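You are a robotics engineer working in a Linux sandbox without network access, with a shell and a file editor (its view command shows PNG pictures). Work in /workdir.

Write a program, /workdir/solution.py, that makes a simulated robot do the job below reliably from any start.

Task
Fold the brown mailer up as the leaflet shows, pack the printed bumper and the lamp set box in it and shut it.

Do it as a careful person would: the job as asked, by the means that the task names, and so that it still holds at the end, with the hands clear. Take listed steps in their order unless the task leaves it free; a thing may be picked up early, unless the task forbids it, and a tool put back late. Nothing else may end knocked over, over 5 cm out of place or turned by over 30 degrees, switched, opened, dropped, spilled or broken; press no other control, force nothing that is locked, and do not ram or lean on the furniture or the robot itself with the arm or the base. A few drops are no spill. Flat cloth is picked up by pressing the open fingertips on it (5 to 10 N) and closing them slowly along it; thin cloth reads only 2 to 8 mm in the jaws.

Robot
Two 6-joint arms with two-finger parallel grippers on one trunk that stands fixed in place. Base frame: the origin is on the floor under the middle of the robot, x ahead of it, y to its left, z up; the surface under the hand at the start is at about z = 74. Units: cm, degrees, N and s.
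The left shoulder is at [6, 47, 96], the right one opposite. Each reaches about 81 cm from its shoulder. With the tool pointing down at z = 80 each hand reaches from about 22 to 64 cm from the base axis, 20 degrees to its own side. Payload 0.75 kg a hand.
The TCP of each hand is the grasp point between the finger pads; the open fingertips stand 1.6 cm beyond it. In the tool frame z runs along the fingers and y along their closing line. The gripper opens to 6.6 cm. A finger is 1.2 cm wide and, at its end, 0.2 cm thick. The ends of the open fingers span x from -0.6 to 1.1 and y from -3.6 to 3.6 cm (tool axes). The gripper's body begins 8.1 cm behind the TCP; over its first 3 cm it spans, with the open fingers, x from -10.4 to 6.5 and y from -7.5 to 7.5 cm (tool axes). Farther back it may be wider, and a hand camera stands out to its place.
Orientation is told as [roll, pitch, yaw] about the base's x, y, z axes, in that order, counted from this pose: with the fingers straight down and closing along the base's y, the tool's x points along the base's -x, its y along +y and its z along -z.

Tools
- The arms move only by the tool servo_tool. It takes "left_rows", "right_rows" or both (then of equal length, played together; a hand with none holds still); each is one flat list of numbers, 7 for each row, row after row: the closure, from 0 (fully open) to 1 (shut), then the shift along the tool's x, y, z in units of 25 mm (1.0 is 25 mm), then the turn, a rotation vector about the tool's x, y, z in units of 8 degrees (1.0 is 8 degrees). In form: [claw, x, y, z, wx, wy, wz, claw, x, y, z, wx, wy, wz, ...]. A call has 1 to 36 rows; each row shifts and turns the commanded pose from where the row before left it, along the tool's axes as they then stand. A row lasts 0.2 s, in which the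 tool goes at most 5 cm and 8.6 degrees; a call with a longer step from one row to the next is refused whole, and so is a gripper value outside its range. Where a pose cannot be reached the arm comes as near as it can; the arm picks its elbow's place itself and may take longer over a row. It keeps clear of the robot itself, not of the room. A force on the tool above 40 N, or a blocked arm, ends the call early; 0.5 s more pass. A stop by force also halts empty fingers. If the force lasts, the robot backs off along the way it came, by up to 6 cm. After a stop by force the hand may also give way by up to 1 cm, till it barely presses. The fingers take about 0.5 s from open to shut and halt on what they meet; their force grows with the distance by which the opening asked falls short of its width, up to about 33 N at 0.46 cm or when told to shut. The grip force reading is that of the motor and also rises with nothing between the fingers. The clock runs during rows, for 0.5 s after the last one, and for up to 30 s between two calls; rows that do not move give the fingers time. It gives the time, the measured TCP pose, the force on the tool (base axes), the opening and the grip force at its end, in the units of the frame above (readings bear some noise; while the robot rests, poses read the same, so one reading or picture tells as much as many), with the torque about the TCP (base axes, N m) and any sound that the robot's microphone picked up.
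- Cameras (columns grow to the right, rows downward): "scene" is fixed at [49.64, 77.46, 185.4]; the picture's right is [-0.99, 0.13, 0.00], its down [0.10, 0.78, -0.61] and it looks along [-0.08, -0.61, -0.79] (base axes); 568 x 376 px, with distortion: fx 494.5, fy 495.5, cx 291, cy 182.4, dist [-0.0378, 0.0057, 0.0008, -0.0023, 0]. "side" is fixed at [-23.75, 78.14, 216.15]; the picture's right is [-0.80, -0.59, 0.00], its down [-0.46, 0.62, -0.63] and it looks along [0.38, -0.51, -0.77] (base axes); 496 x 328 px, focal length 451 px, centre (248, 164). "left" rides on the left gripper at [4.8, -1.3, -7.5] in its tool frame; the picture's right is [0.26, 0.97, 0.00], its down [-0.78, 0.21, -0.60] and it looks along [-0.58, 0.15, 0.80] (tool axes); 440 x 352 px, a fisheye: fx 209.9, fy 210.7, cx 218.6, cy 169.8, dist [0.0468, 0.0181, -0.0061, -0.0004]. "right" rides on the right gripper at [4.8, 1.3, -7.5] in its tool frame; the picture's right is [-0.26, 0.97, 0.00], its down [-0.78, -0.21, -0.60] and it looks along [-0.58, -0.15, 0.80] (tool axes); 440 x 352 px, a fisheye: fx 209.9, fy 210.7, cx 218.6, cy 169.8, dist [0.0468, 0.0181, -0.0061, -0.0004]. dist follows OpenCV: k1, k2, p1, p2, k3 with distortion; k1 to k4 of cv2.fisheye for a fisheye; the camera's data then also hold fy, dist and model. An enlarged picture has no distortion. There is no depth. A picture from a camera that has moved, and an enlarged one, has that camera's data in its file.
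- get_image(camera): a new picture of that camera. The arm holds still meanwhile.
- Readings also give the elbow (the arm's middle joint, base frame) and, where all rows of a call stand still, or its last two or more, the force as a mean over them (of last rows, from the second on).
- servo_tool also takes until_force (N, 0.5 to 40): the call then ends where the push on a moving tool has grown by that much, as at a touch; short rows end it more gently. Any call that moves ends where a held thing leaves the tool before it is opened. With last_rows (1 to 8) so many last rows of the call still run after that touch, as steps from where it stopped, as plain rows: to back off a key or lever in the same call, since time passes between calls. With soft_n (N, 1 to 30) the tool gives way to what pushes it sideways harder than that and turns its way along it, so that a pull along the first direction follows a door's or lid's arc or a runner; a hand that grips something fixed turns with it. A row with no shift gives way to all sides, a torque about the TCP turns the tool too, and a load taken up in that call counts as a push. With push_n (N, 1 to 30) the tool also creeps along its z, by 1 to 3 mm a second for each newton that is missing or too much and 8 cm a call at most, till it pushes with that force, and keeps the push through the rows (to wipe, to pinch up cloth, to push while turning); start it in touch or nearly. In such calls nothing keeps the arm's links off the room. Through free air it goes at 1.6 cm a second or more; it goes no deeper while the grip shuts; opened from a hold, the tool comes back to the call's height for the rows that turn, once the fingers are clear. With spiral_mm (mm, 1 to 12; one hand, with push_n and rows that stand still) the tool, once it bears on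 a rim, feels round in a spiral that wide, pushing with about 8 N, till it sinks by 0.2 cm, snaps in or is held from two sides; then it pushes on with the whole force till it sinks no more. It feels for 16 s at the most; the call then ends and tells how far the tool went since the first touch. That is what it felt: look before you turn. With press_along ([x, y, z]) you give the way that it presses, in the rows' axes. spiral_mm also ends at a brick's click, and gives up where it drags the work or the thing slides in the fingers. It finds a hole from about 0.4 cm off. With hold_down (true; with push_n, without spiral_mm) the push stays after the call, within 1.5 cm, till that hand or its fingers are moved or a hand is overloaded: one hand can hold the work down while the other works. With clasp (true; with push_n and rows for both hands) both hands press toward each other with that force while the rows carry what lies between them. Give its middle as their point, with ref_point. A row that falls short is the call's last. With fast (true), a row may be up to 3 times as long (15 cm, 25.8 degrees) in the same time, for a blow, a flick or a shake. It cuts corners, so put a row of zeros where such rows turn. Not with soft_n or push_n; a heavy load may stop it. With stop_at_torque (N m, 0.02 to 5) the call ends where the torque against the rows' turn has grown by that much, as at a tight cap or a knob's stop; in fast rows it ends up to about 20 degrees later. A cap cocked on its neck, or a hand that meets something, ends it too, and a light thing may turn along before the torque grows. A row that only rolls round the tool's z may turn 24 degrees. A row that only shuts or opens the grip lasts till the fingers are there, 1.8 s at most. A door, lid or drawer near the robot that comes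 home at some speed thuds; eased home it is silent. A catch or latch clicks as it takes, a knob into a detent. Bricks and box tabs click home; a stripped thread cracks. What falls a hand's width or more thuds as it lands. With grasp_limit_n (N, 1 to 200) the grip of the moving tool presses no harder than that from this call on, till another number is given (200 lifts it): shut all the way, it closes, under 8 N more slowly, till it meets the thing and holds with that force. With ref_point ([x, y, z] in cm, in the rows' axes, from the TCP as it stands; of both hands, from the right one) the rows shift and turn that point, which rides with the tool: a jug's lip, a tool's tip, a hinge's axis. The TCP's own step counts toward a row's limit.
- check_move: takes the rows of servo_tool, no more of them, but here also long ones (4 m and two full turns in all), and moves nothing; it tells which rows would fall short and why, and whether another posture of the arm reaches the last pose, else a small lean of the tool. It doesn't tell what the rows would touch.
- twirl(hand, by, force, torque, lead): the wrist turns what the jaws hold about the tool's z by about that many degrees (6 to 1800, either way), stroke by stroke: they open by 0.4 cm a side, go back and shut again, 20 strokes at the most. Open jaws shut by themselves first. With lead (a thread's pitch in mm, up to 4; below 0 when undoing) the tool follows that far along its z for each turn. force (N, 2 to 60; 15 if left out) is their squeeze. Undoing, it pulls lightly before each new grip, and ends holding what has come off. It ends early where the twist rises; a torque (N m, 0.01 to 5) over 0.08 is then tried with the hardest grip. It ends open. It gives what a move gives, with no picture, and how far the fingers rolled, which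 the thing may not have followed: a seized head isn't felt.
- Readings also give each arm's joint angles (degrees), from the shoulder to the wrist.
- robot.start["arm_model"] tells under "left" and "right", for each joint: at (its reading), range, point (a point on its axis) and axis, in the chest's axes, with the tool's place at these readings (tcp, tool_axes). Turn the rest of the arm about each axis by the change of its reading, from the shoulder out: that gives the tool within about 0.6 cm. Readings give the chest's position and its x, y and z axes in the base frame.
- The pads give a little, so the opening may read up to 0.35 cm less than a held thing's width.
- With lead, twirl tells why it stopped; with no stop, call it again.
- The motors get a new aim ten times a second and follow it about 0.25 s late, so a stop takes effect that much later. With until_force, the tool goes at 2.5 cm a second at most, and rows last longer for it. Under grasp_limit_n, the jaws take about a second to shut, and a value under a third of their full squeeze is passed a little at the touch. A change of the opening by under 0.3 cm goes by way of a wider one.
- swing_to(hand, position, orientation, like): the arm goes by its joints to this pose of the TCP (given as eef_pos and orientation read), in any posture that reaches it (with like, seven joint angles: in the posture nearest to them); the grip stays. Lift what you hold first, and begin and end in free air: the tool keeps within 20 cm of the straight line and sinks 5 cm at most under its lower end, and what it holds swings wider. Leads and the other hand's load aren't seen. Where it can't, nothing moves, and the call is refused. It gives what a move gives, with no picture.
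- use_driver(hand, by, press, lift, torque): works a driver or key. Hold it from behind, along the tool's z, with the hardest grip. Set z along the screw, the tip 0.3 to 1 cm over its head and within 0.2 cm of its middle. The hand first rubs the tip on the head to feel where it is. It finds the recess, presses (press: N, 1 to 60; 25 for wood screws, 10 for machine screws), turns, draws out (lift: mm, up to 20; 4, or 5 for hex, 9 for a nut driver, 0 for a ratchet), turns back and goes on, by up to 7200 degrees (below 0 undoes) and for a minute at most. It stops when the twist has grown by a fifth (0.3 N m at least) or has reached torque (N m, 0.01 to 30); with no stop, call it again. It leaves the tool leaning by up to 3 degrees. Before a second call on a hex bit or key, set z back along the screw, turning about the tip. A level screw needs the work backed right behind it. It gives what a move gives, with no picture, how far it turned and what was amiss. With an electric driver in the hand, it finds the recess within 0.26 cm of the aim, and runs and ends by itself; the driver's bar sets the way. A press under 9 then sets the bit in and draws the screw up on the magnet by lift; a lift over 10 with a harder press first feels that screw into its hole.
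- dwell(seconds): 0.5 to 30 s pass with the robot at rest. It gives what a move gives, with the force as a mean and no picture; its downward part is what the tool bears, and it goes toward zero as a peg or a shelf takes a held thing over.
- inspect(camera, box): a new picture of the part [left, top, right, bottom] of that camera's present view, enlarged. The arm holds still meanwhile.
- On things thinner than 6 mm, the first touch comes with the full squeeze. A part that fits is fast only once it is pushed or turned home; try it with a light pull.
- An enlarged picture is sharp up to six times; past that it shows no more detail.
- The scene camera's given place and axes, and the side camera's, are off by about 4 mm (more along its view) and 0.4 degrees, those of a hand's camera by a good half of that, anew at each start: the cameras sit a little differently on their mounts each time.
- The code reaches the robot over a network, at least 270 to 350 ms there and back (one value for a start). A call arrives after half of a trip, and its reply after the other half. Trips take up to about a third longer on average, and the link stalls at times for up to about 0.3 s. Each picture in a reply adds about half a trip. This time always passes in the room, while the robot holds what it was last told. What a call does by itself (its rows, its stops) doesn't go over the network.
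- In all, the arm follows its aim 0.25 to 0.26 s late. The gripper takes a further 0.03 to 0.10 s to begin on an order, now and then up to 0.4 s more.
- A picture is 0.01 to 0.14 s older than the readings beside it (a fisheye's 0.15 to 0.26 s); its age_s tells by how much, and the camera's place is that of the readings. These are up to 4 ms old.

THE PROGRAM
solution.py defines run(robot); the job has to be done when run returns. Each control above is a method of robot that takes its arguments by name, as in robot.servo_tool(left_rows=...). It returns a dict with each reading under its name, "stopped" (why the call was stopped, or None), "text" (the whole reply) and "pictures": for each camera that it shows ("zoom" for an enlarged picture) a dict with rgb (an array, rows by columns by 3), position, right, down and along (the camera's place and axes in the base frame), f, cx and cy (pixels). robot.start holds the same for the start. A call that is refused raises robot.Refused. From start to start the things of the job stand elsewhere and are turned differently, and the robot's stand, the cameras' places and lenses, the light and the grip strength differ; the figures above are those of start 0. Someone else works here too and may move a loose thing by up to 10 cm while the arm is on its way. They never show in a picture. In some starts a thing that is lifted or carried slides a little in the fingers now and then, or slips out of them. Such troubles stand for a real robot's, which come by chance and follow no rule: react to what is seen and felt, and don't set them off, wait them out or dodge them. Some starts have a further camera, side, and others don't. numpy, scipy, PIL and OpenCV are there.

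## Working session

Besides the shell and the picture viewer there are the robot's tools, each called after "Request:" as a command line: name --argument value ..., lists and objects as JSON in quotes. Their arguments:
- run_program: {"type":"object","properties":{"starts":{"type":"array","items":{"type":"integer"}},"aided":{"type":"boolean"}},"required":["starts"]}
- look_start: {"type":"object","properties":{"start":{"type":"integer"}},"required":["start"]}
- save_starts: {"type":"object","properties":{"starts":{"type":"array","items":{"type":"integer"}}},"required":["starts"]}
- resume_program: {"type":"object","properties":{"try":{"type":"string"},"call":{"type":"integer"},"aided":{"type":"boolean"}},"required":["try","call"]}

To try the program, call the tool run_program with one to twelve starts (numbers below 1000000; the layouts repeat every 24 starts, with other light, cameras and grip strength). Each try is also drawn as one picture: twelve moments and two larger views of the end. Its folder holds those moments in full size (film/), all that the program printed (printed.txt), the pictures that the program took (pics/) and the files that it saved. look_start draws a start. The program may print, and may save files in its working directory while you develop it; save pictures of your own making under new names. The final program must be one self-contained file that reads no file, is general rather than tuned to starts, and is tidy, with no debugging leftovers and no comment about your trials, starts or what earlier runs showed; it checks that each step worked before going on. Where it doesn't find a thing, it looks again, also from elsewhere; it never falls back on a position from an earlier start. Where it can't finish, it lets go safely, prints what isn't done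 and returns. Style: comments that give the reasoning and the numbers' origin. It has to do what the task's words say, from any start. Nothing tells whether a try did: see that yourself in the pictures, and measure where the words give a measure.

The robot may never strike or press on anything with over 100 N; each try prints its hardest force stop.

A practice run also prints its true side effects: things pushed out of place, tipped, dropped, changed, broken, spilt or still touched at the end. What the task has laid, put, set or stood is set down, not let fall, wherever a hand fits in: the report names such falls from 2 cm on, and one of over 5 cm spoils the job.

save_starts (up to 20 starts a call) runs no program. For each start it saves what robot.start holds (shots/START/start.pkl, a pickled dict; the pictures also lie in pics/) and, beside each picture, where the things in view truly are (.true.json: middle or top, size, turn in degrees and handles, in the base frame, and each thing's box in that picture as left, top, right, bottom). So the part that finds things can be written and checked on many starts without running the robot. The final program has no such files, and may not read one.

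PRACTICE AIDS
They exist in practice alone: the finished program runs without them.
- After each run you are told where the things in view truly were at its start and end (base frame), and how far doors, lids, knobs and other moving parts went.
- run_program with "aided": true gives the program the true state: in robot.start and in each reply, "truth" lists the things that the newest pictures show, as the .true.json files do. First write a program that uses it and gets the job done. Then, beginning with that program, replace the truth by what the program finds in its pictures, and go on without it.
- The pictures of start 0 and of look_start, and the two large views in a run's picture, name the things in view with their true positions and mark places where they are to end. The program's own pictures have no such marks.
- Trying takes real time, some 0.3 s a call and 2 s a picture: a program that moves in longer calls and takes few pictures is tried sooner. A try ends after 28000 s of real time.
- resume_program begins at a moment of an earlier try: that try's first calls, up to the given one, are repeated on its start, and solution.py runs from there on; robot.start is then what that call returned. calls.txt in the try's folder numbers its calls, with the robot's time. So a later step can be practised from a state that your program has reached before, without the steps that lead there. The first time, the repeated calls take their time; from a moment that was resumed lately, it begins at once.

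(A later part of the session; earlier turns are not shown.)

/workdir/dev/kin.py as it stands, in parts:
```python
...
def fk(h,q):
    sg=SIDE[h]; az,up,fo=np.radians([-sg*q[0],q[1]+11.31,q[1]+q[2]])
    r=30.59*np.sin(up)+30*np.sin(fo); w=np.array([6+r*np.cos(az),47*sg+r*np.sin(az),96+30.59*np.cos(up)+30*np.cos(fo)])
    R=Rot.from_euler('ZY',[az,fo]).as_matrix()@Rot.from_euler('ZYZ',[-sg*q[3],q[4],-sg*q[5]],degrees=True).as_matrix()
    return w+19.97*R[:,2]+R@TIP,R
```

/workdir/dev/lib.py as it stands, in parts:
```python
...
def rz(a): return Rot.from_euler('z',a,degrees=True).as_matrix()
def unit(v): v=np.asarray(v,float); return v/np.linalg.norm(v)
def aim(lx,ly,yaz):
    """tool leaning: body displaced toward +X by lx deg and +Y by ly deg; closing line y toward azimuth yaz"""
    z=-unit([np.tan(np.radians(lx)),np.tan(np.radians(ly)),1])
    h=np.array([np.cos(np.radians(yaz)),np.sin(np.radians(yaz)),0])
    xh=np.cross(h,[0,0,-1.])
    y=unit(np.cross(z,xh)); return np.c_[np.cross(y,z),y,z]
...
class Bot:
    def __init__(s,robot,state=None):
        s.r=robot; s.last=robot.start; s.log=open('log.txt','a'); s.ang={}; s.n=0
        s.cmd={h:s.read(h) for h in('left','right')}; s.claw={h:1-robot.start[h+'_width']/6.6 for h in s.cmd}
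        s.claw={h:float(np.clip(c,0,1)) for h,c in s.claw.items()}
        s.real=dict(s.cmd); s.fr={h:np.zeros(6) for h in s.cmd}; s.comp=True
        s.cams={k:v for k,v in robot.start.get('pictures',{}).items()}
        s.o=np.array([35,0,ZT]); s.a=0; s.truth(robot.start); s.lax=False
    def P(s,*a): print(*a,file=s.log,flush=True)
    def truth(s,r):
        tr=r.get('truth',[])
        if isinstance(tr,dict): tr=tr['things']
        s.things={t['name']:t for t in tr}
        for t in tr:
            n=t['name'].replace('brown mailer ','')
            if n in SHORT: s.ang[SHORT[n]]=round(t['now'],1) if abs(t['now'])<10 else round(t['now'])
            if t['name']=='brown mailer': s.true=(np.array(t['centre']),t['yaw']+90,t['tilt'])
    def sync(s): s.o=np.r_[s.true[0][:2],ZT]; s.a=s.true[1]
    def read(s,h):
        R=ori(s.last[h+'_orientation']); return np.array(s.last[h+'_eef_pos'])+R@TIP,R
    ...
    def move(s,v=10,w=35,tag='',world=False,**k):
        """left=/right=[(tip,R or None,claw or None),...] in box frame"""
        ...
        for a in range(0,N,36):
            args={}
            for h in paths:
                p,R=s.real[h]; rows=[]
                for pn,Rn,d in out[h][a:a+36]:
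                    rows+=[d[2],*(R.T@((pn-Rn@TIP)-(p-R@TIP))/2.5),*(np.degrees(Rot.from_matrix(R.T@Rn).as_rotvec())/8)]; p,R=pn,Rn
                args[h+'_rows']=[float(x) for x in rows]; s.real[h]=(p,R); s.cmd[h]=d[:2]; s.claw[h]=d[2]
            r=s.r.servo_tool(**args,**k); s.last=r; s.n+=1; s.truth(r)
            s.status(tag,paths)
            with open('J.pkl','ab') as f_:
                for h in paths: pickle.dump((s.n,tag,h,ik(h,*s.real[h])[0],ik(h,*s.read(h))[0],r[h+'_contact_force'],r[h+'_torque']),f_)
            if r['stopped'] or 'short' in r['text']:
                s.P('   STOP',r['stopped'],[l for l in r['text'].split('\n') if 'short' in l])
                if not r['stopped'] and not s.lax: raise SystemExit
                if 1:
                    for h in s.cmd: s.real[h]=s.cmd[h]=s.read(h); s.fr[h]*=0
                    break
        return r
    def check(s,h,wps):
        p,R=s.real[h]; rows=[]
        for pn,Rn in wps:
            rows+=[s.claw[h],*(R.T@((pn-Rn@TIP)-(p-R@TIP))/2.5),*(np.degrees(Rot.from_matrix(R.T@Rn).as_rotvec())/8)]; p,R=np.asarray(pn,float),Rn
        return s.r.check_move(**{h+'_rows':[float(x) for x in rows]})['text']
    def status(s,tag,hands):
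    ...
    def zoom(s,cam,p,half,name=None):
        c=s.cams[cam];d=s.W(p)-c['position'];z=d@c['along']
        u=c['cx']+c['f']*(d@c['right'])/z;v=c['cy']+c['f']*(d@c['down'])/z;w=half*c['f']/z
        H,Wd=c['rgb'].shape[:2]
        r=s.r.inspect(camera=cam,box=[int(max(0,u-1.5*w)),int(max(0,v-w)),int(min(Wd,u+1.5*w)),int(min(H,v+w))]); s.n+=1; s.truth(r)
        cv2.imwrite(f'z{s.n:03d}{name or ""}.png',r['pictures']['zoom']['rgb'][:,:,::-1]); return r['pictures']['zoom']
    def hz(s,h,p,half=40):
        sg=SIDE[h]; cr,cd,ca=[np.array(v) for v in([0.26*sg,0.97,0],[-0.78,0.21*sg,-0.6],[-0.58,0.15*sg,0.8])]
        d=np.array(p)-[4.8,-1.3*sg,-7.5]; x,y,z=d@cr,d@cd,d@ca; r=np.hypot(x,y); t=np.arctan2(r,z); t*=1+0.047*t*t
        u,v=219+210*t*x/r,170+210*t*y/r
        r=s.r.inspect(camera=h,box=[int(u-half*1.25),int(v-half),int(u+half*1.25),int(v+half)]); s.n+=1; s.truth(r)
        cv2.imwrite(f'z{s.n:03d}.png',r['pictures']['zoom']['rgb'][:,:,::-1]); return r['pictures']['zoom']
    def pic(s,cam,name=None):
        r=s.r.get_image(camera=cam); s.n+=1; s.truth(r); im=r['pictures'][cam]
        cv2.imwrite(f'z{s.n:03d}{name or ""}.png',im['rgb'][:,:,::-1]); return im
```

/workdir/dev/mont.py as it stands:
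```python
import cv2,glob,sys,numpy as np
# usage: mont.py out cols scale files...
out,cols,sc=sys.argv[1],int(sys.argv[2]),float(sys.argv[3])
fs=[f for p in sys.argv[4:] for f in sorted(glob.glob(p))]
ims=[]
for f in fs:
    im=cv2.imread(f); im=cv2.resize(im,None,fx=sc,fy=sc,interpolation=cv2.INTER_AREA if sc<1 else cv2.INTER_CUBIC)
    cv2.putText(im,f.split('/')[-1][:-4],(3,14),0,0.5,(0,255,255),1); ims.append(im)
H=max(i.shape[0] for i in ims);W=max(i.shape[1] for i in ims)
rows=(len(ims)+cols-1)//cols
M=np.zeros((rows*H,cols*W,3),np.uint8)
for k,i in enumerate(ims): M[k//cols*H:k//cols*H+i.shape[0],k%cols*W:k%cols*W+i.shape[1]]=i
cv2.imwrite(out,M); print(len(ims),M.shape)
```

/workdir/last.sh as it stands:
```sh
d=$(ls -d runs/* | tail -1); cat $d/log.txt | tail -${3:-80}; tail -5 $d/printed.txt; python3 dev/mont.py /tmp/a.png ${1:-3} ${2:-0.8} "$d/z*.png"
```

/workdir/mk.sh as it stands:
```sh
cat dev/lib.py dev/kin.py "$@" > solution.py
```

```bash
cd /workdir; sh last.sh 3 0.8
```

```text
1 app |l [1.56, 1.72, 11.69] e[0.06, 0.22, -0.31] 0.3d F[-17, 12, 1] w0.0 |r [-8.85, -2.27, 9.87] e[-0.11, -0.07, -0.59] 0.6d F[1, -1, 5] w6.6 |box [0.0, 0.0] 0 t0 
2 down |l [1.4, 1.84, 1.2] e[-0.1, 0.34, -0.6] 1.1d F[-10, 9, 4] w0.0 |r [-8.91, -2.26, 1.56] e[-0.18, -0.06, -0.3] 0.6d F[0, 2, 5] w6.6 |box [0.0, 0.0] 0 t0 
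3 touch |l [1.74, 1.49, 0.89] e[0.24, -0.01, 0.09] 0.5d F[-17, 12, 10] w0.0 |r [-8.82, -2.28, 0.93] e[-0.09, -0.08, -0.02] 0.4d F[-1, -1, 11] w6.6 |box [0.1, -0.3] 1 t0 
4 press |l [1.83, 1.46, 0.87] e[0.83, -0.84, 2.07] 2.7d F[13, -7, 20] w0.0 |box [0.1, -0.3] 1 t0 
6 push-10 |l [1.76, 1.49, 0.91] e[1.06, -0.81, 2.11] 2.9d F[18, -11, 6] w0.0 |r [-7.64, -1.94, 0.9] e[-0.91, 0.26, 0.24] 0.5d F[-9, -14, 5] w6.6 |box [0.1, -0.3] 1 t0 
7 push-8.5 |l [1.64, 1.69, 0.9] e[1.39, -0.61, 2.1] 3.1d F[19, -10, 5] w0.0 |r [-7.25, -1.74, 0.86] e[-2.02, 0.46, 0.2] 1.5d F[-21, -21, 13] w6.6 |box [0.1, -0.1] 1 t0 
8 push-7.5 |l [1.46, 1.92, 0.91] e[1.51, -0.38, 2.11] 3.1d F[18, -9, 5] w0.0 |r [-6.92, -1.48, 0.83] e[-2.69, 0.72, 0.17] 2.3d F[-25, -22, 13] w6.6 |box [0.5, 0.1] 1 t0 
10 lift10 |l [1.42, 1.97, 0.93] e[1.47, -0.33, 2.13] 3.1d F[15, -3, 8] w0.0 |r [-5.97, -1.9, 0.87] e[-1.79, 0.3, -0.79] 1.9d F[-9, 4, -10] w6.6 |box [1.4, 0.1] 3 t0 
11 lift20 |l [1.35, 1.95, 0.92] e[1.4, -0.35, 2.12] 3.0d F[10, -3, 6] w0.0 |r [-5.61, -2.15, 1.62] e[-1.49, 0.05, -1.02] 1.9d F[-8, 1, -12] w6.6 |box [1.7, 0.1] 4 t0 F7.7
12 lift30 |l [1.27, 1.94, 0.91] e[1.32, -0.36, 2.11] 2.8d F[10, -2, 7] w0.0 |r [-4.14, -2.36, 3.16] e[-0.05, -0.16, -0.39] 0.7d F[0, -2, -9] w6.6 |box [1.7, 0.1] 5 t0 
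13 lift45 |l [1.25, 1.94, 0.91] e[1.3, -0.36, 2.11] 2.8d F[9, -2, 6] w0.0 |r [-3.93, -2.36, 4.36] e[0.04, -0.16, -0.38] 0.6d F[-1, -1, -9] w6.6 |box [1.7, 0.1] 5 t0 
14 lift60 |l [1.23, 1.94, 0.91] e[1.28, -0.36, 2.11] 2.8d F[8, -2, 6] w0.0 |r [-3.71, -2.35, 5.28] e[0.06, -0.15, -0.38] 0.7d F[-1, -2, -9] w6.6 |box [1.7, 0.1] 5 t0 
4 (704, 1362, 3)
```

```bash
cd /workdir; cat > dev/idk.py <<'E'
exec(open('dev/lib.py').read()); exec(open('dev/kin.py').read())
import glob
def jac(h,q):
    p0,R0_=fk(h,q); p0=p0-R0_@TIP; J=np.zeros((6,6))
    for i in range(6):
        d=np.zeros(6); d[i]=0.01; p,R=fk(h,q+d); p=p-R@TIP
        J[:3,i]=(p-p0)/100/np.radians(0.01); J[3:,i]=Rot.from_matrix(R@R0_.T).as_rotvec()/np.radians(0.01)
    return J
D=[]
for f in sorted(glob.glob('runs/*/J.pkl')):
    with open(f,'rb') as fh:
        while 1:
            try: n,tag,h,qc,qr,F,T=pickle.load(fh)
            except EOFError: break
            if np.abs(qc-qr).max()>8: continue
            tau=-jac(h,qr).T@np.r_[F,T]
            D.append((qc-qr,tau,qr))
E_=np.array([d[0] for d in D]);T=np.array([d[1] for d in D]);Q=np.array([d[2] for d in D])
print(len(D))
for i in range(6):
    A=np.c_[E_[:,i],np.ones(len(D))]; w=np.ones(len(D))
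    for it in range(10):
        c=np.linalg.lstsq(A*w[:,None],T[:,i]*w,rcond=None)[0]; r=T[:,i]-A@c; w=1/np.sqrt(1+(r/(1.5*np.median(abs(r))+1e-6))**2)
    print(i,'K Nm/deg',c.round(3),'Nm/rad',(c[0]*57.3).round(1),'res',np.median(abs(r)).round(3),'range',E_[:,i].min().round(1),E_[:,i].max().round(1))
E
python3 dev/idk.py
```

```text
151
0 K Nm/deg [2.775 0.108] Nm/rad 159.0 res 0.398 range -2.9 2.6
1 K Nm/deg [1.982 0.107] Nm/rad 113.5 res 1.704 range -2.5 5.9
2 K Nm/deg [ 6.113 -1.149] Nm/rad 350.3 res 1.789 range -4.1 1.4
3 K Nm/deg [ 0.773 -0.367] Nm/rad 44.3 res 0.272 range -1.2 3.3
4 K Nm/deg [ 0.685 -0.163] Nm/rad 39.3 res 1.789 range -6.4 1.9
5 K Nm/deg [-0.021  0.005] Nm/rad -1.2 res 0.046 range -4.7 1.7
```

```bash
cd /workdir; cat >> dev/idk.py <<'E'
D=[]
for f in sorted(glob.glob('runs/*/J.pkl')):
    with open(f,'rb') as fh:
        while 1:
            try: n,tag,h,qc,qr,F,T=pickle.load(fh)
            except EOFError: break
            if np.abs(qc-qr).max()>8: continue
            if f.startswith('runs/02') or f.startswith('runs/018'):
                J=jac(h,qr); print(f[5:8],tag,h[0],qr.round().astype(int),(qc-qr).round(1),(-J.T@np.r_[F,T]).round(1),np.round(F).astype(int),T)
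E
python3 dev/idk.py | tail -62 | cut -c1-200
```

```text
018 down r [55 41 88  1 37 86] [-0.1  0.6  0.7  0.5 -0.5 -0.4] [-0.4  2.7  1.9  0.   0.3  0.1] [1 2 5] [-0.39, 0.14, 0.04]
018 touch l [31 59 51  9 71 -3] [ 0.2  1.   0.5 -0.4 -0.8 -0.2] [ 1.3 10.5  7.8  0.2  2.3 -0.1] [13 -6 14] [0.76, 0.24, 0.04]
018 touch r [55 42 88  1 36 86] [-0.1  1.   0.4  0.6 -0.6 -0.3] [-0.2  4.4  2.4  0.   0.2  0. ] [0 1 9] [-0.38, 0.21, 0.04]
018 push21.4 l [32 59 51  9 70 -2] [ 1.1  1.2  0.4  0.  -0.8  0.1] [ 2.2  4.5 -0.2  0.9 -2.6 -0.1] [-7  9 12] [0.56, 0.23, 0.02]
018 push20.9 l [32 59 50  8 71 -2] [ 1.5  1.   0.4  0.3 -1.  -0.1] [ 3.3  1.4 -5.4  1.5 -5.9 -0.2] [-22  22  13] [0.28, -0.28, 0.22]
018 push20.4 l [32 60 50  8 70 -1] [ 1.7  1.   0.1  0.7 -0.9 -0.2] [ 3.5  1.5 -5.1  1.6 -5.8 -0.2] [-20  21  13] [0.44, -0.04, 0.15]
018 push19.9 l [32 60 49  8 71  0] [ 1.9  0.5  0.8  0.8 -1.3 -0.5] [ 4.5 -1.5 -6.4  1.8 -5.4 -0. ] [-20  23   7] [-0.15, -0.27, 0.08]
018 push19.4 l [32 60 49  8 71  0] [ 2.2  0.5  0.8  1.1 -1.2 -0.3] [ 6.   3.1 -1.6  2.1 -3.3 -0.2] [-6 17 11] [0.55, 0.37, 0.13]
018 push18.9 l [33 60 49  8 71  0] [ 2.6  0.6  0.7  1.3 -1.1 -0. ] [ 6.8  2.3 -2.1  2.3 -3.4 -0.2] [-6 18 10] [0.46, 0.35, 0.14]
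018 lift0.2 l [33 60 49  7 70  0] [ 2.6 -2.   0.5  1.4  0.   0.1] [ 7.3 -0.1  3.2  2.3  3.5  0. ] [20  2 -6] [-0.09, -0.19, -0.01]
018 lift0.5 l [33 60 49  7 71  0] [ 2.6 -2.3  0.7  1.4 -0.   0.2] [ 7.  -2.4  0.7  2.4  2.2  0.1] [14  5 -8] [-0.21, -0.37, -0.04]
018 lift0.8 l [33 60 49  7 71  0] [ 2.6 -2.2  0.5  1.4  0.1  0.3] [ 7.8 -0.5  3.7  2.5  4.2  0. ] [23  0 -8] [-0.14, -0.3, 0.0]
018 lift1.2 l [33 59 49  7 72  0] [ 2.6 -2.2  0.6  1.3 -0.1  0.3] [ 7.5 -1.4  2.3  2.5  3.3  0.1] [19  3 -8] [-0.12, -0.31, -0.04]
018 lift1.8 l [33 58 49  7 72  1] [ 2.4 -1.7  0.2  1.3  0.2  0.1] [7.2 1.7 5.5 2.2 4.9 0. ] [26 -3 -5] [-0.08, -0.25, 0.0]
018 lift2.5 l [33 58 49  7 73  1] [ 2.2 -1.7  0.4  1.1 -0.2  0.4] [ 6.  -2.6 -1.6  2.4 -0.1  0.1] [ 4 10 -4] [0.06, -0.42, -0.07]
020 app l [ 41  69  16  27 105 -73] [-0.1  1.4 -3.8  0.6  1.9  0.7] [ 0.2  0.7  1.  -0.1  1.3 -0.1] [ 6 -6  0] [0.16, 0.18, -0.06]
020 app r [ 66  37  76 -13  54  13] [ 0.1  0.5 -0.3  0.3 -0.4 -0.4] [ 1.1 -1.2 -5.6 -0.2 -4.  -0.1] [ -7 -18   2] [-0.33, 0.19, -0.17]
020 down r [ 66  40  78 -14  50  15] [ 0.1  5.9  1.2 -0.9 -6.4  1.7] [-0.2  3.   2.4  0.1  0.5 -0. ] [1 3 5] [-0.37, 0.18, -0.1]
021 app l [ 41  42  67  30  71 -61] [-0.   0.8 -0.8  0.1  0.3 -0.3] [-2.  -0.9 -4.8  0.6 -3.6 -0. ] [-15  12   1] [0.01, -0.31, 0.17]
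021 app r [ 65  28  91  -4  44 -18] [ 0.1  0.6  0.2  0.5  0.1 -0.5] [0.4 2.6 1.7 0.2 0.1 0. ] [1 0 6] [-0.35, 0.03, -0.04]
021 down l [ 41  52  70  33  60 -68] [-0.1  0.4  0.1  0.2 -0.4 -0.3] [-1.2  0.3 -2.4  0.3 -2.4  0.1] [-8  7  5] [0.21, 0.19, -0.21]
021 down r [ 65  38  94  -5  33 -16] [-0.   0.7  0.5  0.2 -0.4 -0. ] [-0.1  2.6  2.3 -0.   0.5 -0. ] [1 3 5] [-0.34, 0.19, -0.05]
021 touch l [ 41  52  69  34  60 -69] [-0.   0.9  0.2 -0.1 -1.1 -0.3] [-1.5  2.5 -3.2  0.1 -4.1 -0. ] [-13  12  12] [0.29, 0.31, -0.18]
021 touch r [ 65  38  94  -5  32 -16] [ 0.   1.1  0.4  0.1 -0.8  0.1] [-0.2  5.7  2.8 -0.2  0.  -0. ] [ 0  0 12] [-0.5, 0.57, 0.04]
021 press l [ 41  52  71  35  58 -71] [-0.2  2.3  1.1 -0.8 -0.8 -0.5] [ 1.4 12.6  8.3 -1.8  1.  -0. ] [ 8 -6 21] [0.41, 0.35, -0.26]
021 push-11 l [ 41  52  71  35  58 -71] [-0.2  2.3  1.2 -0.9 -0.9 -0.6] [ 0.9 12.7  8.2 -2.   0.9  0. ] [ 7 -6 21] [0.29, 0.31, -0.25]
021 push-11 r [ 64  39  92  -4  32 -18] [-1.   1.2 -0.3  0.3 -0.4 -0.5] [-2.1  1.7 -5.  -0.6 -3.3  0.1] [-13 -17  11] [0.22, 0.28, 0.18]
021 push-10 l [ 41  51  72  35  57 -71] [ 0.3  0.2  0.9 -0.8 -0.  -0.1] [ 1.5  4.   3.9 -0.7  1.7 -0. ] [ 6 -4  4] [-0.14, -0.17, 0.16]
021 push-10 r [ 64  40  91  -3  33 -20] [-1.3  1.1 -0.1  0.2 -0.6 -0.8] [-4.1  1.2 -5.2 -1.2 -3.3 -0.1] [-16 -15  10] [0.21, 0.35, -0.03]
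021 push-9 l [ 41  51  73  35  57 -71] [ 0.5  0.   1.4 -0.3 -0.3 -0.3] [ 3.3  6.   8.3 -1.1  4.1  0. ] [ 18 -13   3] [0.09, 0.16, -0.15]
021 push-9 r [ 63  40  90  -2  34 -21] [-1.9  1.1 -0.2  0.1 -1.  -0.8] [-4.6  2.  -6.2 -1.1 -4.1  0.1] [-20 -19  13] [0.26, 0.31, 0.21]
021 push-8.4 l [ 41  50  73  35  56 -71] [ 0.6  0.1  1.3 -0.2 -0.2 -0.4] [ 3.7  6.4  8.1 -0.9  3.8  0. ] [ 18 -11   5] [0.13, 0.18, -0.15]
021 push-8.4 r [ 63  40  90  -2  34 -22] [-2.3  1.3 -0.5 -0.3 -0.9 -0.6] [-6.4  2.6 -6.2 -1.6 -4.3  0.1] [-23 -19  15] [0.29, 0.4, 0.23]
021 lift5 r [ 62  40  90  -1  34 -23] [-1.6 -1.7 -0.2 -0.8 -0.5 -0.1] [-4.1 -3.8 -2.8 -1.  -0.6 -0. ] [-8  1 -7] [0.34, 0.0, 0.0]
021 lift10 r [ 62  40  89  -1  35 -23] [-1.5 -2.2 -0.2 -0.6 -0.6 -0.2] [-4.  -5.4 -4.1 -1.  -1.  -0. ] [-9 -1 -9] [0.42, -0.08, 0.01]
021 lift20 r [ 62  39  89  -1  36 -23] [-1.  -2.5 -0.1 -0.6 -0.6 -0.1] [-2.8 -6.6 -4.4 -0.8 -0.9 -0.1] [ -6  -1 -12] [0.42, -0.06, -0.06]
021 lift30 r [ 60  38  89  -2  37 -23] [-0.1 -1.9  0.  -0.  -0.3 -0.2] [ 0.1 -4.  -1.5 -0.1  0.3 -0.1] [ 1  2 -9] [0.36, -0.15, -0.08]
021 lift45 r [ 60  37  88  -2  39 -24] [-0.1 -2.   0.1  0.2 -0.4 -0.1] [-0.5 -4.2 -2.4 -0.1 -0.2  0. ] [-1  0 -8] [0.3, -0.26, 0.01]
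021 lift60 r [ 59  36  87  -1  40 -25] [-0.1 -1.9 -0.1  0.1 -0.2 -0.1] [-0.1 -4.8 -2.9  0.  -0.4  0. ] [-1 -1 -9] [0.26, -0.25, 0.02]
022 app l [ 42  44  64  30  72 -59] [ 0.1  0.8 -0.8  0.1  0.5 -0. ] [-2.1 -1.1 -5.   0.5 -3.8 -0. ] [-16  14   1] [-0.01, -0.31, 0.18]
022 app r [ 65  30  89  -4  45 -18] [ 0.1  0.3  0.6  0.4 -0.4 -0.3] [ 0.6  2.   0.9  0.2 -0.3 -0. ] [ 1 -1  5] [-0.34, 0.13, -0.06]
022 down l [ 42  53  67  32  62 -66] [ 0.   0.3  0.2  0.4 -0.6 -0.7] [-0.9 -0.7 -3.5  0.6 -2.8  0. ] [-9 10  4] [0.2, 0.14, -0.13]
022 down r [ 65  39  91  -5  34 -16] [-0.1  0.6  0.6  0.2 -0.5 -0.1] [-0.4  2.6  1.8 -0.1  0.3 -0. ] [0 2 5] [-0.34, 0.17, -0.02]
022 touch l [ 42  54  66  33  61 -67] [ 0.   0.6  0.2  0.  -0.8 -0.4] [-1.9  1.1 -4.2  0.3 -4.2  0. ] [-15  14  10] [0.11, 0.0, -0.04]
022 touch r [ 65  40  91  -5  33 -16] [ 0.1  1.   0.4  0.  -0.6  0.2] [-0.4  4.7  1.9 -0.2 -0.2 -0. ] [-1 -1 11] [-0.44, 0.47, 0.02]
022 press l [ 42  53  69  35  58 -69] [ 0.   2.5  1.3 -1.2 -0.6 -0.3] [ 1.9 13.4  9.8 -2.   2.   0.1] [12 -9 20] [0.35, 0.27, -0.3]
022 push-10 l [ 42  52  70  35  57 -69] [ 0.4  0.4  1.3 -0.7 -0.2 -0.4] [ 2.9  7.1  8.2 -1.4  3.7 -0. ] [ 16 -12   6] [0.02, 0.26, -0.08]
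022 push-10 r [ 64  41  89  -3  34 -19] [-1.3  1.2 -0.3  0.4 -0.5 -1. ] [-1.9 -0.2 -4.4 -0.3 -2.4  0. ] [-11 -13   5] [0.25, -0.36, -0.03]
022 push-8.5 l [ 42  52  71  35  56 -70] [ 0.7  0.4  1.4 -0.4  0.  -0.5] [ 3.6  6.7  8.4 -1.   4.   0. ] [ 18 -12   5] [0.09, 0.17, -0.15]
022 push-8.5 r [ 63  41  88  -2  35 -21] [-2.3  1.3 -0.5 -0.2 -0.9 -1. ] [-6.5  1.7 -6.6 -1.7 -4.4  0. ] [-23 -19  13] [0.3, 0.36, 0.17]
022 push-7.5 l [ 42  51  72  35  56 -70] [ 0.9  0.6  1.  -0.2  0.2 -0.4] [ 3.5  6.5  7.8 -0.8  3.6  0.1] [ 17 -11   5] [0.18, 0.14, -0.2]
022 push-7.5 r [ 63  42  86  -1  36 -23] [-2.9  1.2 -0.4 -1.  -1.2 -0.5] [-8.2  1.4 -7.2 -2.  -4.9  0.1] [-27 -19  14] [0.23, 0.45, 0.24]
022 lift10 l [ 42  51  72  35  55 -70] [ 0.9  0.7  0.8 -0.   0.2 -0.4] [ 4.6  7.2  6.8 -0.4  2.8  0. ] [14 -4  8] [0.08, 0.0, -0.03]
022 lift10 r [ 62  42  86  -1  36 -24] [-1.8 -2.2 -0.4 -0.9 -0.2 -0. ] [-5.4 -5.  -2.6 -1.5 -0.2 -0.1] [ -9   5 -10] [0.4, 0.09, -0.07]
022 lift20 l [ 42  51  72  35  56 -70] [ 0.8  0.7  0.8 -0.1  0.2 -0.4] [ 2.7  5.   4.8 -0.4  1.9  0.1] [10 -4  6] [0.06, 0.02, -0.1]
022 lift20 r [ 61  41  86  -1  37 -24] [-1.5 -2.4 -0.5 -0.6 -0.2 -0.3] [-4.3 -6.2 -3.8 -1.2 -0.6 -0.1] [ -8   2 -12] [0.4, -0.07, -0.06]
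022 lift30 l [ 42  51  72  35  56 -70] [ 0.8  0.7  0.9 -0.   0.  -0.4] [ 3.2  5.6  5.1 -0.4  2.1 -0. ] [10 -3  7] [0.0, -0.13, 0.1]
022 lift30 r [ 60  40  86  -1  38 -24] [-0.1 -1.8 -0.3  0.1 -0.  -0.3] [ 0.3 -5.  -3.2 -0.1 -0.5 -0.1] [-1 -2 -9] [0.38, -0.1, -0.07]
022 lift45 l [ 42  51  72  35  56 -70] [ 0.8  0.7  0.8 -0.   0.1 -0.4] [ 3.   5.   4.6 -0.2  1.9  0.1] [ 9 -3  6] [0.03, -0.16, -0.01]
022 lift45 r [ 60  38  86  -2  40 -24] [-0.1 -1.8 -0.3  0.3  0.1 -0.3] [-0.1 -4.6 -2.6 -0.1 -0.3 -0. ] [-1  0 -9] [0.28, -0.2, -0.04]
022 lift60 l [ 42  51  72  35  56 -70] [ 0.8  0.7  0.7 -0.1  0.1 -0.4] [ 2.4  5.1  4.5 -0.4  1.7  0. ] [ 8 -3  6] [0.08, -0.11, 0.02]
022 lift60 r [ 59  38  85  -1  41 -25] [-0.1 -1.9 -0.2  0.4 -0.1 -0.4] [-0.1 -4.9 -3.2  0.  -0.6  0. ] [-1 -2 -9] [0.24, -0.19, 0.03]
```

```bash
cd /workdir; python3 - <<'E'
s=open('dev/lib.py').read()
s=s.replace("            s.status(tag,paths)\n","            s.status(tag,s.show or paths)\n").replace("s.lax=False","s.lax=False; s.show=None")
s=s.replace("    def check(s,h,wps):","""    def push(s,h,dirn,n,rows=8,tag='push',**k):
        pa=s.real[h][1].T@rz(s.a)@unit(dirn)
        r=s.r.servo_tool(**{h+'_rows':[s.claw[h],0,0,0,0,0,0]*rows},push_n=n,press_along=[float(x) for x in pa],**k); s.last=r; s.n+=1; s.truth(r); s.status(tag,s.show or [h])
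        if r['stopped']: s.P('   STOP',r['stopped'])
        return r
    def along(s,h,dirn): return [float(x) for x in s.real[h][1].T@rz(s.a)@unit(dirn)]
    def check(s,h,wps):""")
open('dev/lib.py','w').write(s)
E
cat > dev/e1.py <<'E'
def run(robot):
    b=Bot(robot); b.sync(); b.show=['left','right']
    RL=aim(-8,-15,180)
    y=RL[:,1]
    def L(p): return np.array(p)-3.3*y      # p = outer finger's inner tip
    Y=-2.2
    RH=aim(15,25,0)
    H=np.array((1.5,1.5,0))
    b.move(left=[(H+(0,0,12),RH,1)],right=[(L((-12,Y,10)),RL,0)],v=20,tag='app')
    b.move(left=[(H+(0,0,1.8),)],right=[(L((-12,Y,1.4)),)],v=8,tag='down')
    b.move(left=[(H+(0,0,0.8),)],right=[(L((-12,Y,0.5)),)],v=1.5,tag='touch')
    r=b.push('left',(0,0,-1),22,12,hold_down=True)
    b.pic('right')
    b.move(right=[(L((-10,Y,0.2)),)],v=2,tag='slide')
    r=b.push('right',(1,0,0),12,12); b.P(r['text'])
    b.hz('right',(0.25,3.3,1.6),50)
    for z,f in((1.2,5),(2.2,15),(3.2,25),(4,35)):
        b.move(right=[(L((-10,Y,z)),)],v=1.5,tag=f'lift{z}',push_n=12,press_along=b.along('right',(np.cos(np.radians(f)),0,-np.sin(np.radians(f)))))
        if b.ang['F']<1 and z>2: break
    b.hz('right',(0.25,3.3,1.6),50)
    b.zoom('scene',(-5,0,0),14)
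E
sh mk.sh dev/e1.py
```

```text
(no output)
```

Request:
run_program --starts '[6]' --aided true

```text
start 6: the program ran to its end; ended at 21 s after 12 calls; force stops 1, the hardest at 40 N; side effects: none; picture: runs/023_start6/film.png
truly, at the start (base frame, cm): brown mailer middle [37.9, 1.3, 74.1], turned -96.0 degrees; printed bumper middle [34.1, 37.4, 74.8], turned 142.0 degrees; brown mailer inside top [38.3, 1.2, 74.3], turned -96.0 degrees; lamp set box middle [33.4, -26.6, 74.9], turned -78.0 degrees; brown mailer right wall top middle [36.3, -13.6, 74.1], turned to -0.0 degrees (shut 90.0, open 0.0); brown mailer right outer wall middle [36.7, -10.4, 74.1], turned to -0.0 degrees (shut 90.0, open 0.0); brown mailer right inner wall middle [36.0, -16.7, 74.1], turned to -0.0 degrees (shut 90.0, open 0.0); brown mailer right front ear middle [28.9, -8.6, 74.1], turned to -0.0 degrees (shut 90.0, open 0.0); brown mailer left front ear middle [31.1, 12.8, 74.1], turned to -0.0 degrees (shut 90.0, open 0.0); brown mailer left wall top middle [39.4, 16.2, 74.1], turned to -0.0 degrees (shut 90.0, open 0.0); brown mailer left outer wall middle [39.1, 13.0, 74.1], turned to -0.0 degrees (shut 90.0, open 0.0); brown mailer left inner wall middle [39.7, 19.3, 74.1], turned to -0.0 degrees (shut 90.0, open 0.0); brown mailer right back ear middle [44.6, -10.2, 74.1], turned to 0.0 degrees (shut 90.0, open 0.0); brown mailer front wall middle [29.9, 2.1, 74.1], turned to 0.0 degrees (shut 90.0, open 0.0); brown mailer left back ear middle [46.9, 11.2, 74.1], turned to 0.0 degrees (shut 90.0, open 0.0); brown mailer back wall middle [45.9, 0.5, 74.1], turned to -0.0 degrees (shut 90.0, open 0.0)
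truly, at the end (base frame, cm): brown mailer middle [39.5, -0.3, 74.2], turned -92.0 degrees; printed bumper middle [34.1, 37.4, 74.8], turned 142.0 degrees; brown mailer inside top [39.9, -0.3, 74.3], turned -92.0 degrees; lamp set box middle [33.4, -26.6, 74.9], turned -78.0 degrees; brown mailer front wall middle [31.5, 0.1, 74.2], turned to 0.3 degrees (shut 90.0, open 0.0); brown mailer back wall middle [47.6, -0.6, 74.2], turned to -0.0 degrees (shut 90.0, open 0.0); brown mailer left outer wall middle [40.0, 11.5, 74.2], turned to 0.4 degrees (shut 90.0, open 0.0); brown mailer left back ear middle [47.8, 10.1, 74.2], turned to 0.0 degrees (shut 90.0, open 0.0); brown mailer left front ear middle [32.0, 10.8, 74.2], turned to 0.0 degrees (shut 90.0, open 0.0); brown mailer right front ear middle [31.1, -10.7, 74.2], turned to 0.0 degrees (shut 90.0, open 0.0); brown mailer left wall top middle [40.1, 14.7, 74.2], turned to -0.0 degrees (shut 90.0, open 0.0); brown mailer right outer wall middle [39.0, -12.0, 74.2], turned to 0.0 degrees (shut 90.0, open 0.0); brown mailer lid middle [55.4, -1.0, 74.2], turned to -0.0 degrees (shut 90.0, open 0.0); brown mailer right back ear middle [46.9, -11.3, 74.2], turned to 0.0 degrees (shut 90.0, open 0.0); brown mailer left inner wall middle [40.3, 17.8, 74.2], turned to -0.0 degrees (shut 90.0, open 0.0); brown mailer left lid wing middle [55.9, 8.8, 74.2], turned to 0.0 degrees (shut 90.0, open 0.0)
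truly, parts that move: brown mailer right wall top turns from 90 (shut) to 0 (open) degrees: -0 at the start, -0 to -0 on the way, -0 at the end; brown mailer right outer wall turns from 90 (shut) to 0 (open) degrees: -0 at the start, -0 to 0.2 on the way, 0 at the end; brown mailer right inner wall turns from 90 (shut) to 0 (open) degrees: -0 at the start, -0 to -0 on the way, -0 at the end; brown mailer right front ear turns from 90 (shut) to 0 (open) degrees: -0 at the start, -0 to -0 on the way, 0 at the end; brown mailer left front ear turns from 90 (shut) to 0 (open) degrees: -0 at the start, -0 to -0 on the way, 0 at the end; brown mailer left wall top turns from 90 (shut) to 0 (open) degrees: -0 at the start, -0 to -0 on the way, -0 at the end; brown mailer left outer wall turns from 90 (shut) to 0 (open) degrees: -0 at the start, -0 to 0.4 on the way, 0.4 at the end; brown mailer left inner wall turns from 90 (shut) to 0 (open) degrees: -0 at the start, -0 to -0 on the way, -0 at the end
```

```bash
cd /workdir; sh last.sh 3 0.8
```

```text
1 app |l [1.56, 1.72, 11.69] e[0.06, 0.22, -0.31] 0.3d F[-17, 12, 1] w0.0 |r [-8.85, -2.27, 9.87] e[-0.11, -0.07, -0.59] 0.6d F[1, -1, 5] w6.6 |box [0.0, 0.0] 0 t0 
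2 down |l [1.64, 1.63, 1.51] e[0.14, 0.13, -0.29] 0.4d F[3, -1, 3] w0.0 |r [-8.91, -2.25, 1.56] e[-0.18, -0.05, -0.3] 0.6d F[0, 3, 5] w6.6 |box [0.0, 0.0] 0 t0 
3 touch |l [1.72, 1.5, 0.89] e[0.22, 0.0, 0.09] 0.5d F[-16, 12, 10] w0.0 |r [-8.8, -2.28, 0.93] e[-0.07, -0.08, -0.02] 0.4d F[0, 1, 10] w6.6 |box [0.1, -0.2] 1 t0 
4 push |l [2.27, 0.9, 0.87] e[0.77, -0.6, 0.07] 2.0d F[-17, 16, 25] w0.0 |r [-8.78, -2.28, 0.91] e[-0.04, -0.08, -0.04] 0.4d F[-1, 0, 10] w6.6 |box [0.5, -0.9] 1 t0 
6 slide |l [2.3, 0.88, 0.87] e[0.8, -0.62, 0.07] 2.1d F[-15, 15, 25] w0.0 |r [-7.73, -1.92, 0.88] e[-0.99, 0.28, 0.22] 0.7d F[-12, -15, 11] w6.6 |box [0.6, -0.8] 1 t0 
7 push |l [2.52, 0.7, 0.86] e[1.02, -0.8, 0.06] 2.7d F[-11, 10, 25] w0.0 |r [-5.8, -1.54, 0.88] e[0.94, 0.66, 0.22] 0.7d F[-15, -15, 8] w6.6 |box [0.8, -1.0] 2 t0 
clock: 16.5
left_eef_pos: [40.9, 2.19, 76.36]
left_orientation: [-15.7, -25.8, -88.7]
left_contact_force: [-10.0, 10.7, 24.8]
left_mean force: [-11.78, 13.26, 24.55]
left_still pressing with: 22
left_torque: [0.38, 0.35, -0.2]
left_width: 0.0
left_grasp_force: 23.5
left_joint angles: [42.2, 54.9, 0.0, 64.4, 34.5, 59.7, -67.7]
left_elbow: [26.35, 28.25, 108.08]
right_eef_pos: [31.75, 0.22, 76.48]
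right_orientation: [-7.7, -14.8, 86.4]
right_contact_force: [-17.0, -13.7, 8.2]
right_mean force: [-14.76, -13.96, 9.47]
right_torque: [0.37, 0.08, 0.04]
right_width: 6.6
right_grasp_force: 0.3
right_joint angles: [61.7, 42.2, 0.0, 86.2, -1.6, 35.0, -22.5]
right_elbow: [17.24, -25.49, 114.21]
right joints allow a turn about the tool's z of: [200.0, -150.0]
chest position: [-0.04, 0.01, 96.01]
chest axes: [[1.0, 0.0, 0.0006], [0.0, 1.0, -0.0001], [-0.0006, 0.0001, 1.0]]
9 lift1.2 |l [2.88, 0.57, 0.88] e[1.38, -0.93, 0.08] 3.4d F[-6, 7, 24] w0.0 |r [-5.21, -1.82, 1.14] e[1.52, 0.38, -0.52] 1.7d F[-14, -8, -7] w6.6 |box [1.2, -1.3] 3 t0 F3.4
10 lift2.2 |l [3.09, 0.43, 1.15] e[1.59, -1.07, 0.35] 3.9d F[-4, 2, 2] w0.0 |r [-4.54, -1.65, 1.66] e[2.2, 0.55, -1.0] 1.7d F[4, 8, 1] w6.6 |box [1.8, -1.4] 4 t0 
   STOP stopped in row 4 (left hand): the force on the tool passed its limit at 40 N (the readings are from after the stop); the commanded pose is now the measured one []
4 (704, 1362, 3)
```

```bash
cd /workdir; cat > dev/e1.py <<'E'
def run(robot):
    b=Bot(robot); b.sync(); b.show=['left','right']
    RL=aim(-8,-15,0)
    y=RL[:,1]
    def L(p): return np.array(p)+3.3*y      # p = outer finger's inner tip
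    Y=-3
    RH=aim(10,15,180)
    H=np.array((3,4,0))
    b.move(left=[((3,15,20),aim(0,0,135),1)],right=[((-5,-15,20),aim(0,0,45),0)],v=20,tag='app')
    b.move(left=[(H+(0,0,12),RH,1)],right=[(L((-12,Y,10)),RL,0)],v=20,tag='app')
    b.move(left=[(H+(0,0,1.8),)],right=[(L((-12,Y,1.4)),)],v=8,tag='down')
    b.move(left=[(H+(0,0,0.8),)],right=[(L((-12,Y,0.5)),)],v=1.5,tag='touch')
    r=b.push('left',(0,0,-1),17,12,hold_down=True)
    b.pic('right')
    b.move(right=[(L((-10,Y,0.2)),)],v=2,tag='slide')
    r=b.push('right',(1,0,0),10,12)
    b.hz('right',(0.25,-3.3,1.6),50)
    for z,f in((1.2,0),(1.7,10),(2.2,15),(3.2,25),(4,35)):
        b.move(right=[(L((-10,Y,z)),)],v=1.5,tag=f'lift{z}',push_n=10,press_along=b.along('right',(np.cos(np.radians(f)),0,-np.sin(np.radians(f)))))
        if b.ang['F']<1 and z>2: break
    b.hz('right',(0.25,-3.3,1.6),50)
    b.zoom('scene',(-5,0,0),14)
E
sh mk.sh dev/e1.py
```

```text
(no output)
```

Request:
run_program --starts '[6]' --aided true

```text
start 6: the program ran to its end; ended at 26 s after 16 calls; force stops 0; side effects: mailer is still touched; picture: runs/024_start6/film.png
truly, at the start (base frame, cm): brown mailer middle [37.9, 1.3, 74.1], turned -96.0 degrees; printed bumper middle [34.1, 37.4, 74.8], turned 142.0 degrees; brown mailer inside top [38.3, 1.2, 74.3], turned -96.0 degrees; lamp set box middle [33.4, -26.6, 74.9], turned -78.0 degrees; brown mailer right wall top middle [36.3, -13.6, 74.1], turned to -0.0 degrees (shut 90.0, open 0.0); brown mailer right outer wall middle [36.7, -10.4, 74.1], turned to -0.0 degrees (shut 90.0, open 0.0); brown mailer right inner wall middle [36.0, -16.7, 74.1], turned to -0.0 degrees (shut 90.0, open 0.0); brown mailer right front ear middle [28.9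, -8.6, 74.1], turned to -0.0 degrees (shut 90.0, open 0.0); brown mailer left front ear middle [31.1, 12.8, 74.1], turned to -0.0 degrees (shut 90.0, open 0.0); brown mailer left wall top middle [39.4, 16.2, 74.1], turned to -0.0 degrees (shut 90.0, open 0.0); brown mailer left outer wall middle [39.1, 13.0, 74.1], turned to -0.0 degrees (shut 90.0, open 0.0); brown mailer left inner wall middle [39.7, 19.3, 74.1], turned to -0.0 degrees (shut 90.0, open 0.0); brown mailer right back ear middle [44.6, -10.2, 74.1], turned to 0.0 degrees (shut 90.0, open 0.0); brown mailer front wall middle [29.9, 2.1, 74.1], turned to 0.0 degrees (shut 90.0, open 0.0); brown mailer left back ear middle [46.9, 11.2, 74.1], turned to 0.0 degrees (shut 90.0, open 0.0); brown mailer back wall middle [45.9, 0.5, 74.1], turned to -0.0 degrees (shut 90.0, open 0.0)
truly, at the end (base frame, cm): brown mailer middle [39.8, 0.8, 74.1], turned -92.0 degrees; printed bumper middle [34.1, 37.4, 74.8], turned 142.0 degrees; brown mailer inside top [40.2, 0.8, 74.3], turned -92.0 degrees; lamp set box middle [33.4, -26.6, 74.9], turned -78.0 degrees; brown mailer front wall middle [31.8, 1.0, 74.2], turned to -0.0 degrees (shut 90.0, open 0.0); brown mailer back wall middle [47.9, 0.6, 74.2], turned to 0.1 degrees (shut 90.0, open 0.0); brown mailer left outer wall middle [40.2, 12.5, 74.1], turned to 0.0 degrees (shut 90.0, open 0.0); brown mailer left back ear middle [48.1, 11.3, 74.2], turned to 0.1 degrees (shut 90.0, open 0.0); brown mailer right front ear middle [31.6, -9.7, 74.2], turned to 0.0 degrees (shut 90.0, open 0.0); brown mailer left wall top middle [40.3, 15.8, 74.2], turned to -0.0 degrees (shut 90.0, open 0.0); brown mailer right outer wall middle [39.5, -10.9, 74.2], turned to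 0.4 degrees (shut 90.0, open 0.0); brown mailer left front ear middle [32.2, 11.8, 74.1], turned to 0.0 degrees (shut 90.0, open 0.0); brown mailer left inner wall middle [40.4, 18.9, 74.2], turned to -0.0 degrees (shut 90.0, open 0.0); brown mailer right wall top middle [39.4, -14.2, 74.2], turned to -0.0 degrees (shut 90.0, open 0.0); brown mailer lid middle [55.8, 0.3, 74.2], turned to 0.2 degrees (shut 90.0, open 0.0); brown mailer left lid wing middle [56.1, 10.1, 74.2], turned to -0.0 degrees (shut 90.0, open 0.0)
truly, parts that move: brown mailer right wall top turns from 90 (shut) to 0 (open) degrees: -0 at the start, -0 to -0 on the way, -0 at the end; brown mailer right outer wall turns from 90 (shut) to 0 (open) degrees: -0 at the start, -0 to 0.4 on the way, 0.4 at the end; brown mailer right inner wall turns from 90 (shut) to 0 (open) degrees: -0 at the start, -0 to -0 on the way, -0 at the end; brown mailer right front ear turns from 90 (shut) to 0 (open) degrees: -0 at the start, -0 to -0 on the way, 0 at the end; brown mailer left front ear turns from 90 (shut) to 0 (open) degrees: -0 at the start, -0 to -0 on the way, 0 at the end; brown mailer left wall top turns from 90 (shut) to 0 (open) degrees: -0 at the start, -0 to -0 on the way, -0 at the end; brown mailer left outer wall turns from 90 (shut) to 0 (open) degrees: -0 at the start, -0 to 0.1 on the way, 0 at the end; brown mailer left inner wall turns from 90 (shut) to 0 (open) degrees: -0 at the start, -0 to -0 on the way, -0 at the end
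```

```bash
cd /workdir; sh last.sh 4 0.7
```

```text
1 app |l [2.97, 15.0, 19.84] e[-0.03, 0.0, -0.16] 0.6d F[-14, 9, -1] w0.0 |r [-5.0, -15.1, 19.95] e[-0.0, -0.1, -0.05] 0.4d F[10, 14, 1] w6.6 |box [0.0, 0.0] 0 t0 
2 app |l [2.99, 3.95, 11.63] e[-0.01, -0.05, -0.37] 0.3d F[-15, 13, 0] w0.0 |r [-8.75, -3.19, 10.24] e[-0.02, -0.19, -0.22] 0.5d F[-5, -14, 2] w6.6 |box [0.0, 0.0] 0 t0 
3 down |l [2.78, 3.94, 1.41] e[-0.22, -0.06, -0.39] 0.6d F[3, -1, 5] w0.0 |r [-8.78, -3.21, 1.77] e[-0.05, -0.21, -0.09] 0.6d F[0, 3, 5] w6.6 |box [0.0, 0.0] 0 t0 
4 touch |l [2.78, 3.87, 0.7] e[-0.22, -0.13, -0.1] 0.4d F[0, 2, 7] w0.0 |r [-8.81, -3.3, 0.86] e[-0.08, -0.3, -0.1] 0.8d F[-1, -3, 10] w6.6 |box [0.0, 0.0] 0 t0 
5 push |l [2.9, 3.68, 0.65] e[-0.1, -0.32, -0.15] 0.7d F[-15, 14, 20] w0.0 |r [-8.79, -3.31, 0.85] e[-0.06, -0.31, -0.11] 0.8d F[-1, -7, 12] w6.6 |box [0.1, -0.2] 0 t0 
7 slide |l [2.94, 3.63, 0.64] e[-0.06, -0.37, -0.16] 0.8d F[-7, 6, 19] w0.0 |r [-7.48, -2.73, 0.85] e[-0.75, 0.27, 0.19] 0.7d F[-13, -17, 11] w6.6 |box [0.2, -0.3] 0 t0 
8 push |l [3.04, 3.61, 0.64] e[0.04, -0.39, -0.16] 0.8d F[-8, 7, 19] w0.0 |r [-7.13, -2.56, 0.83] e[-0.4, 0.44, 0.17] 1.3d F[-16, -19, 12] w6.6 |box [0.2, -0.3] 0 t0 
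10 lift1.2 |l [3.39, 3.53, 0.67] e[0.39, -0.47, -0.13] 1.4d F[-6, 6, 18] w0.0 |r [-6.58, -3.0, 0.92] e[0.15, -0.0, -0.74] 2.0d F[-11, -5, -8] w6.6 |box [0.7, -0.4] 2 t0 F1.3
11 lift1.7 |l [3.77, 3.62, 0.67] e[0.77, -0.38, -0.13] 1.8d F[-7, 9, 18] w0.0 |r [-6.05, -2.98, 1.27] e[0.68, 0.02, -0.89] 2.3d F[-13, -9, -8] w6.6 |box [1.2, -0.4] 3 t0 F4.8
12 lift2.2 |l [3.96, 3.66, 0.67] e[0.96, -0.34, -0.13] 2.1d F[-4, 7, 18] w0.0 |r [-5.81, -2.97, 1.49] e[0.92, 0.03, -1.17] 2.7d F[-16, -10, -9] w6.6 |box [1.4, -0.4] 3 t0 F7.0
13 lift3.2 |l [4.19, 3.74, 0.66] e[1.19, -0.26, -0.14] 2.4d F[-3, 8, 20] w0.0 |r [-5.41, -3.02, 1.82] e[1.32, -0.02, -1.83] 3.2d F[-16, -9, -9] w6.6 |box [1.7, -0.3] 4 t0 F10
14 lift4 |l [4.33, 3.78, 0.69] e[1.33, -0.22, -0.11] 2.7d F[-2, 8, 21] w0.0 |r [-2.55, -3.13, 3.04] e[4.18, -0.13, -1.42] 1.1d F[0, 0, -8] w6.6 |box [1.9, -0.3] 4 t0 
4 (308, 1592, 3)
```

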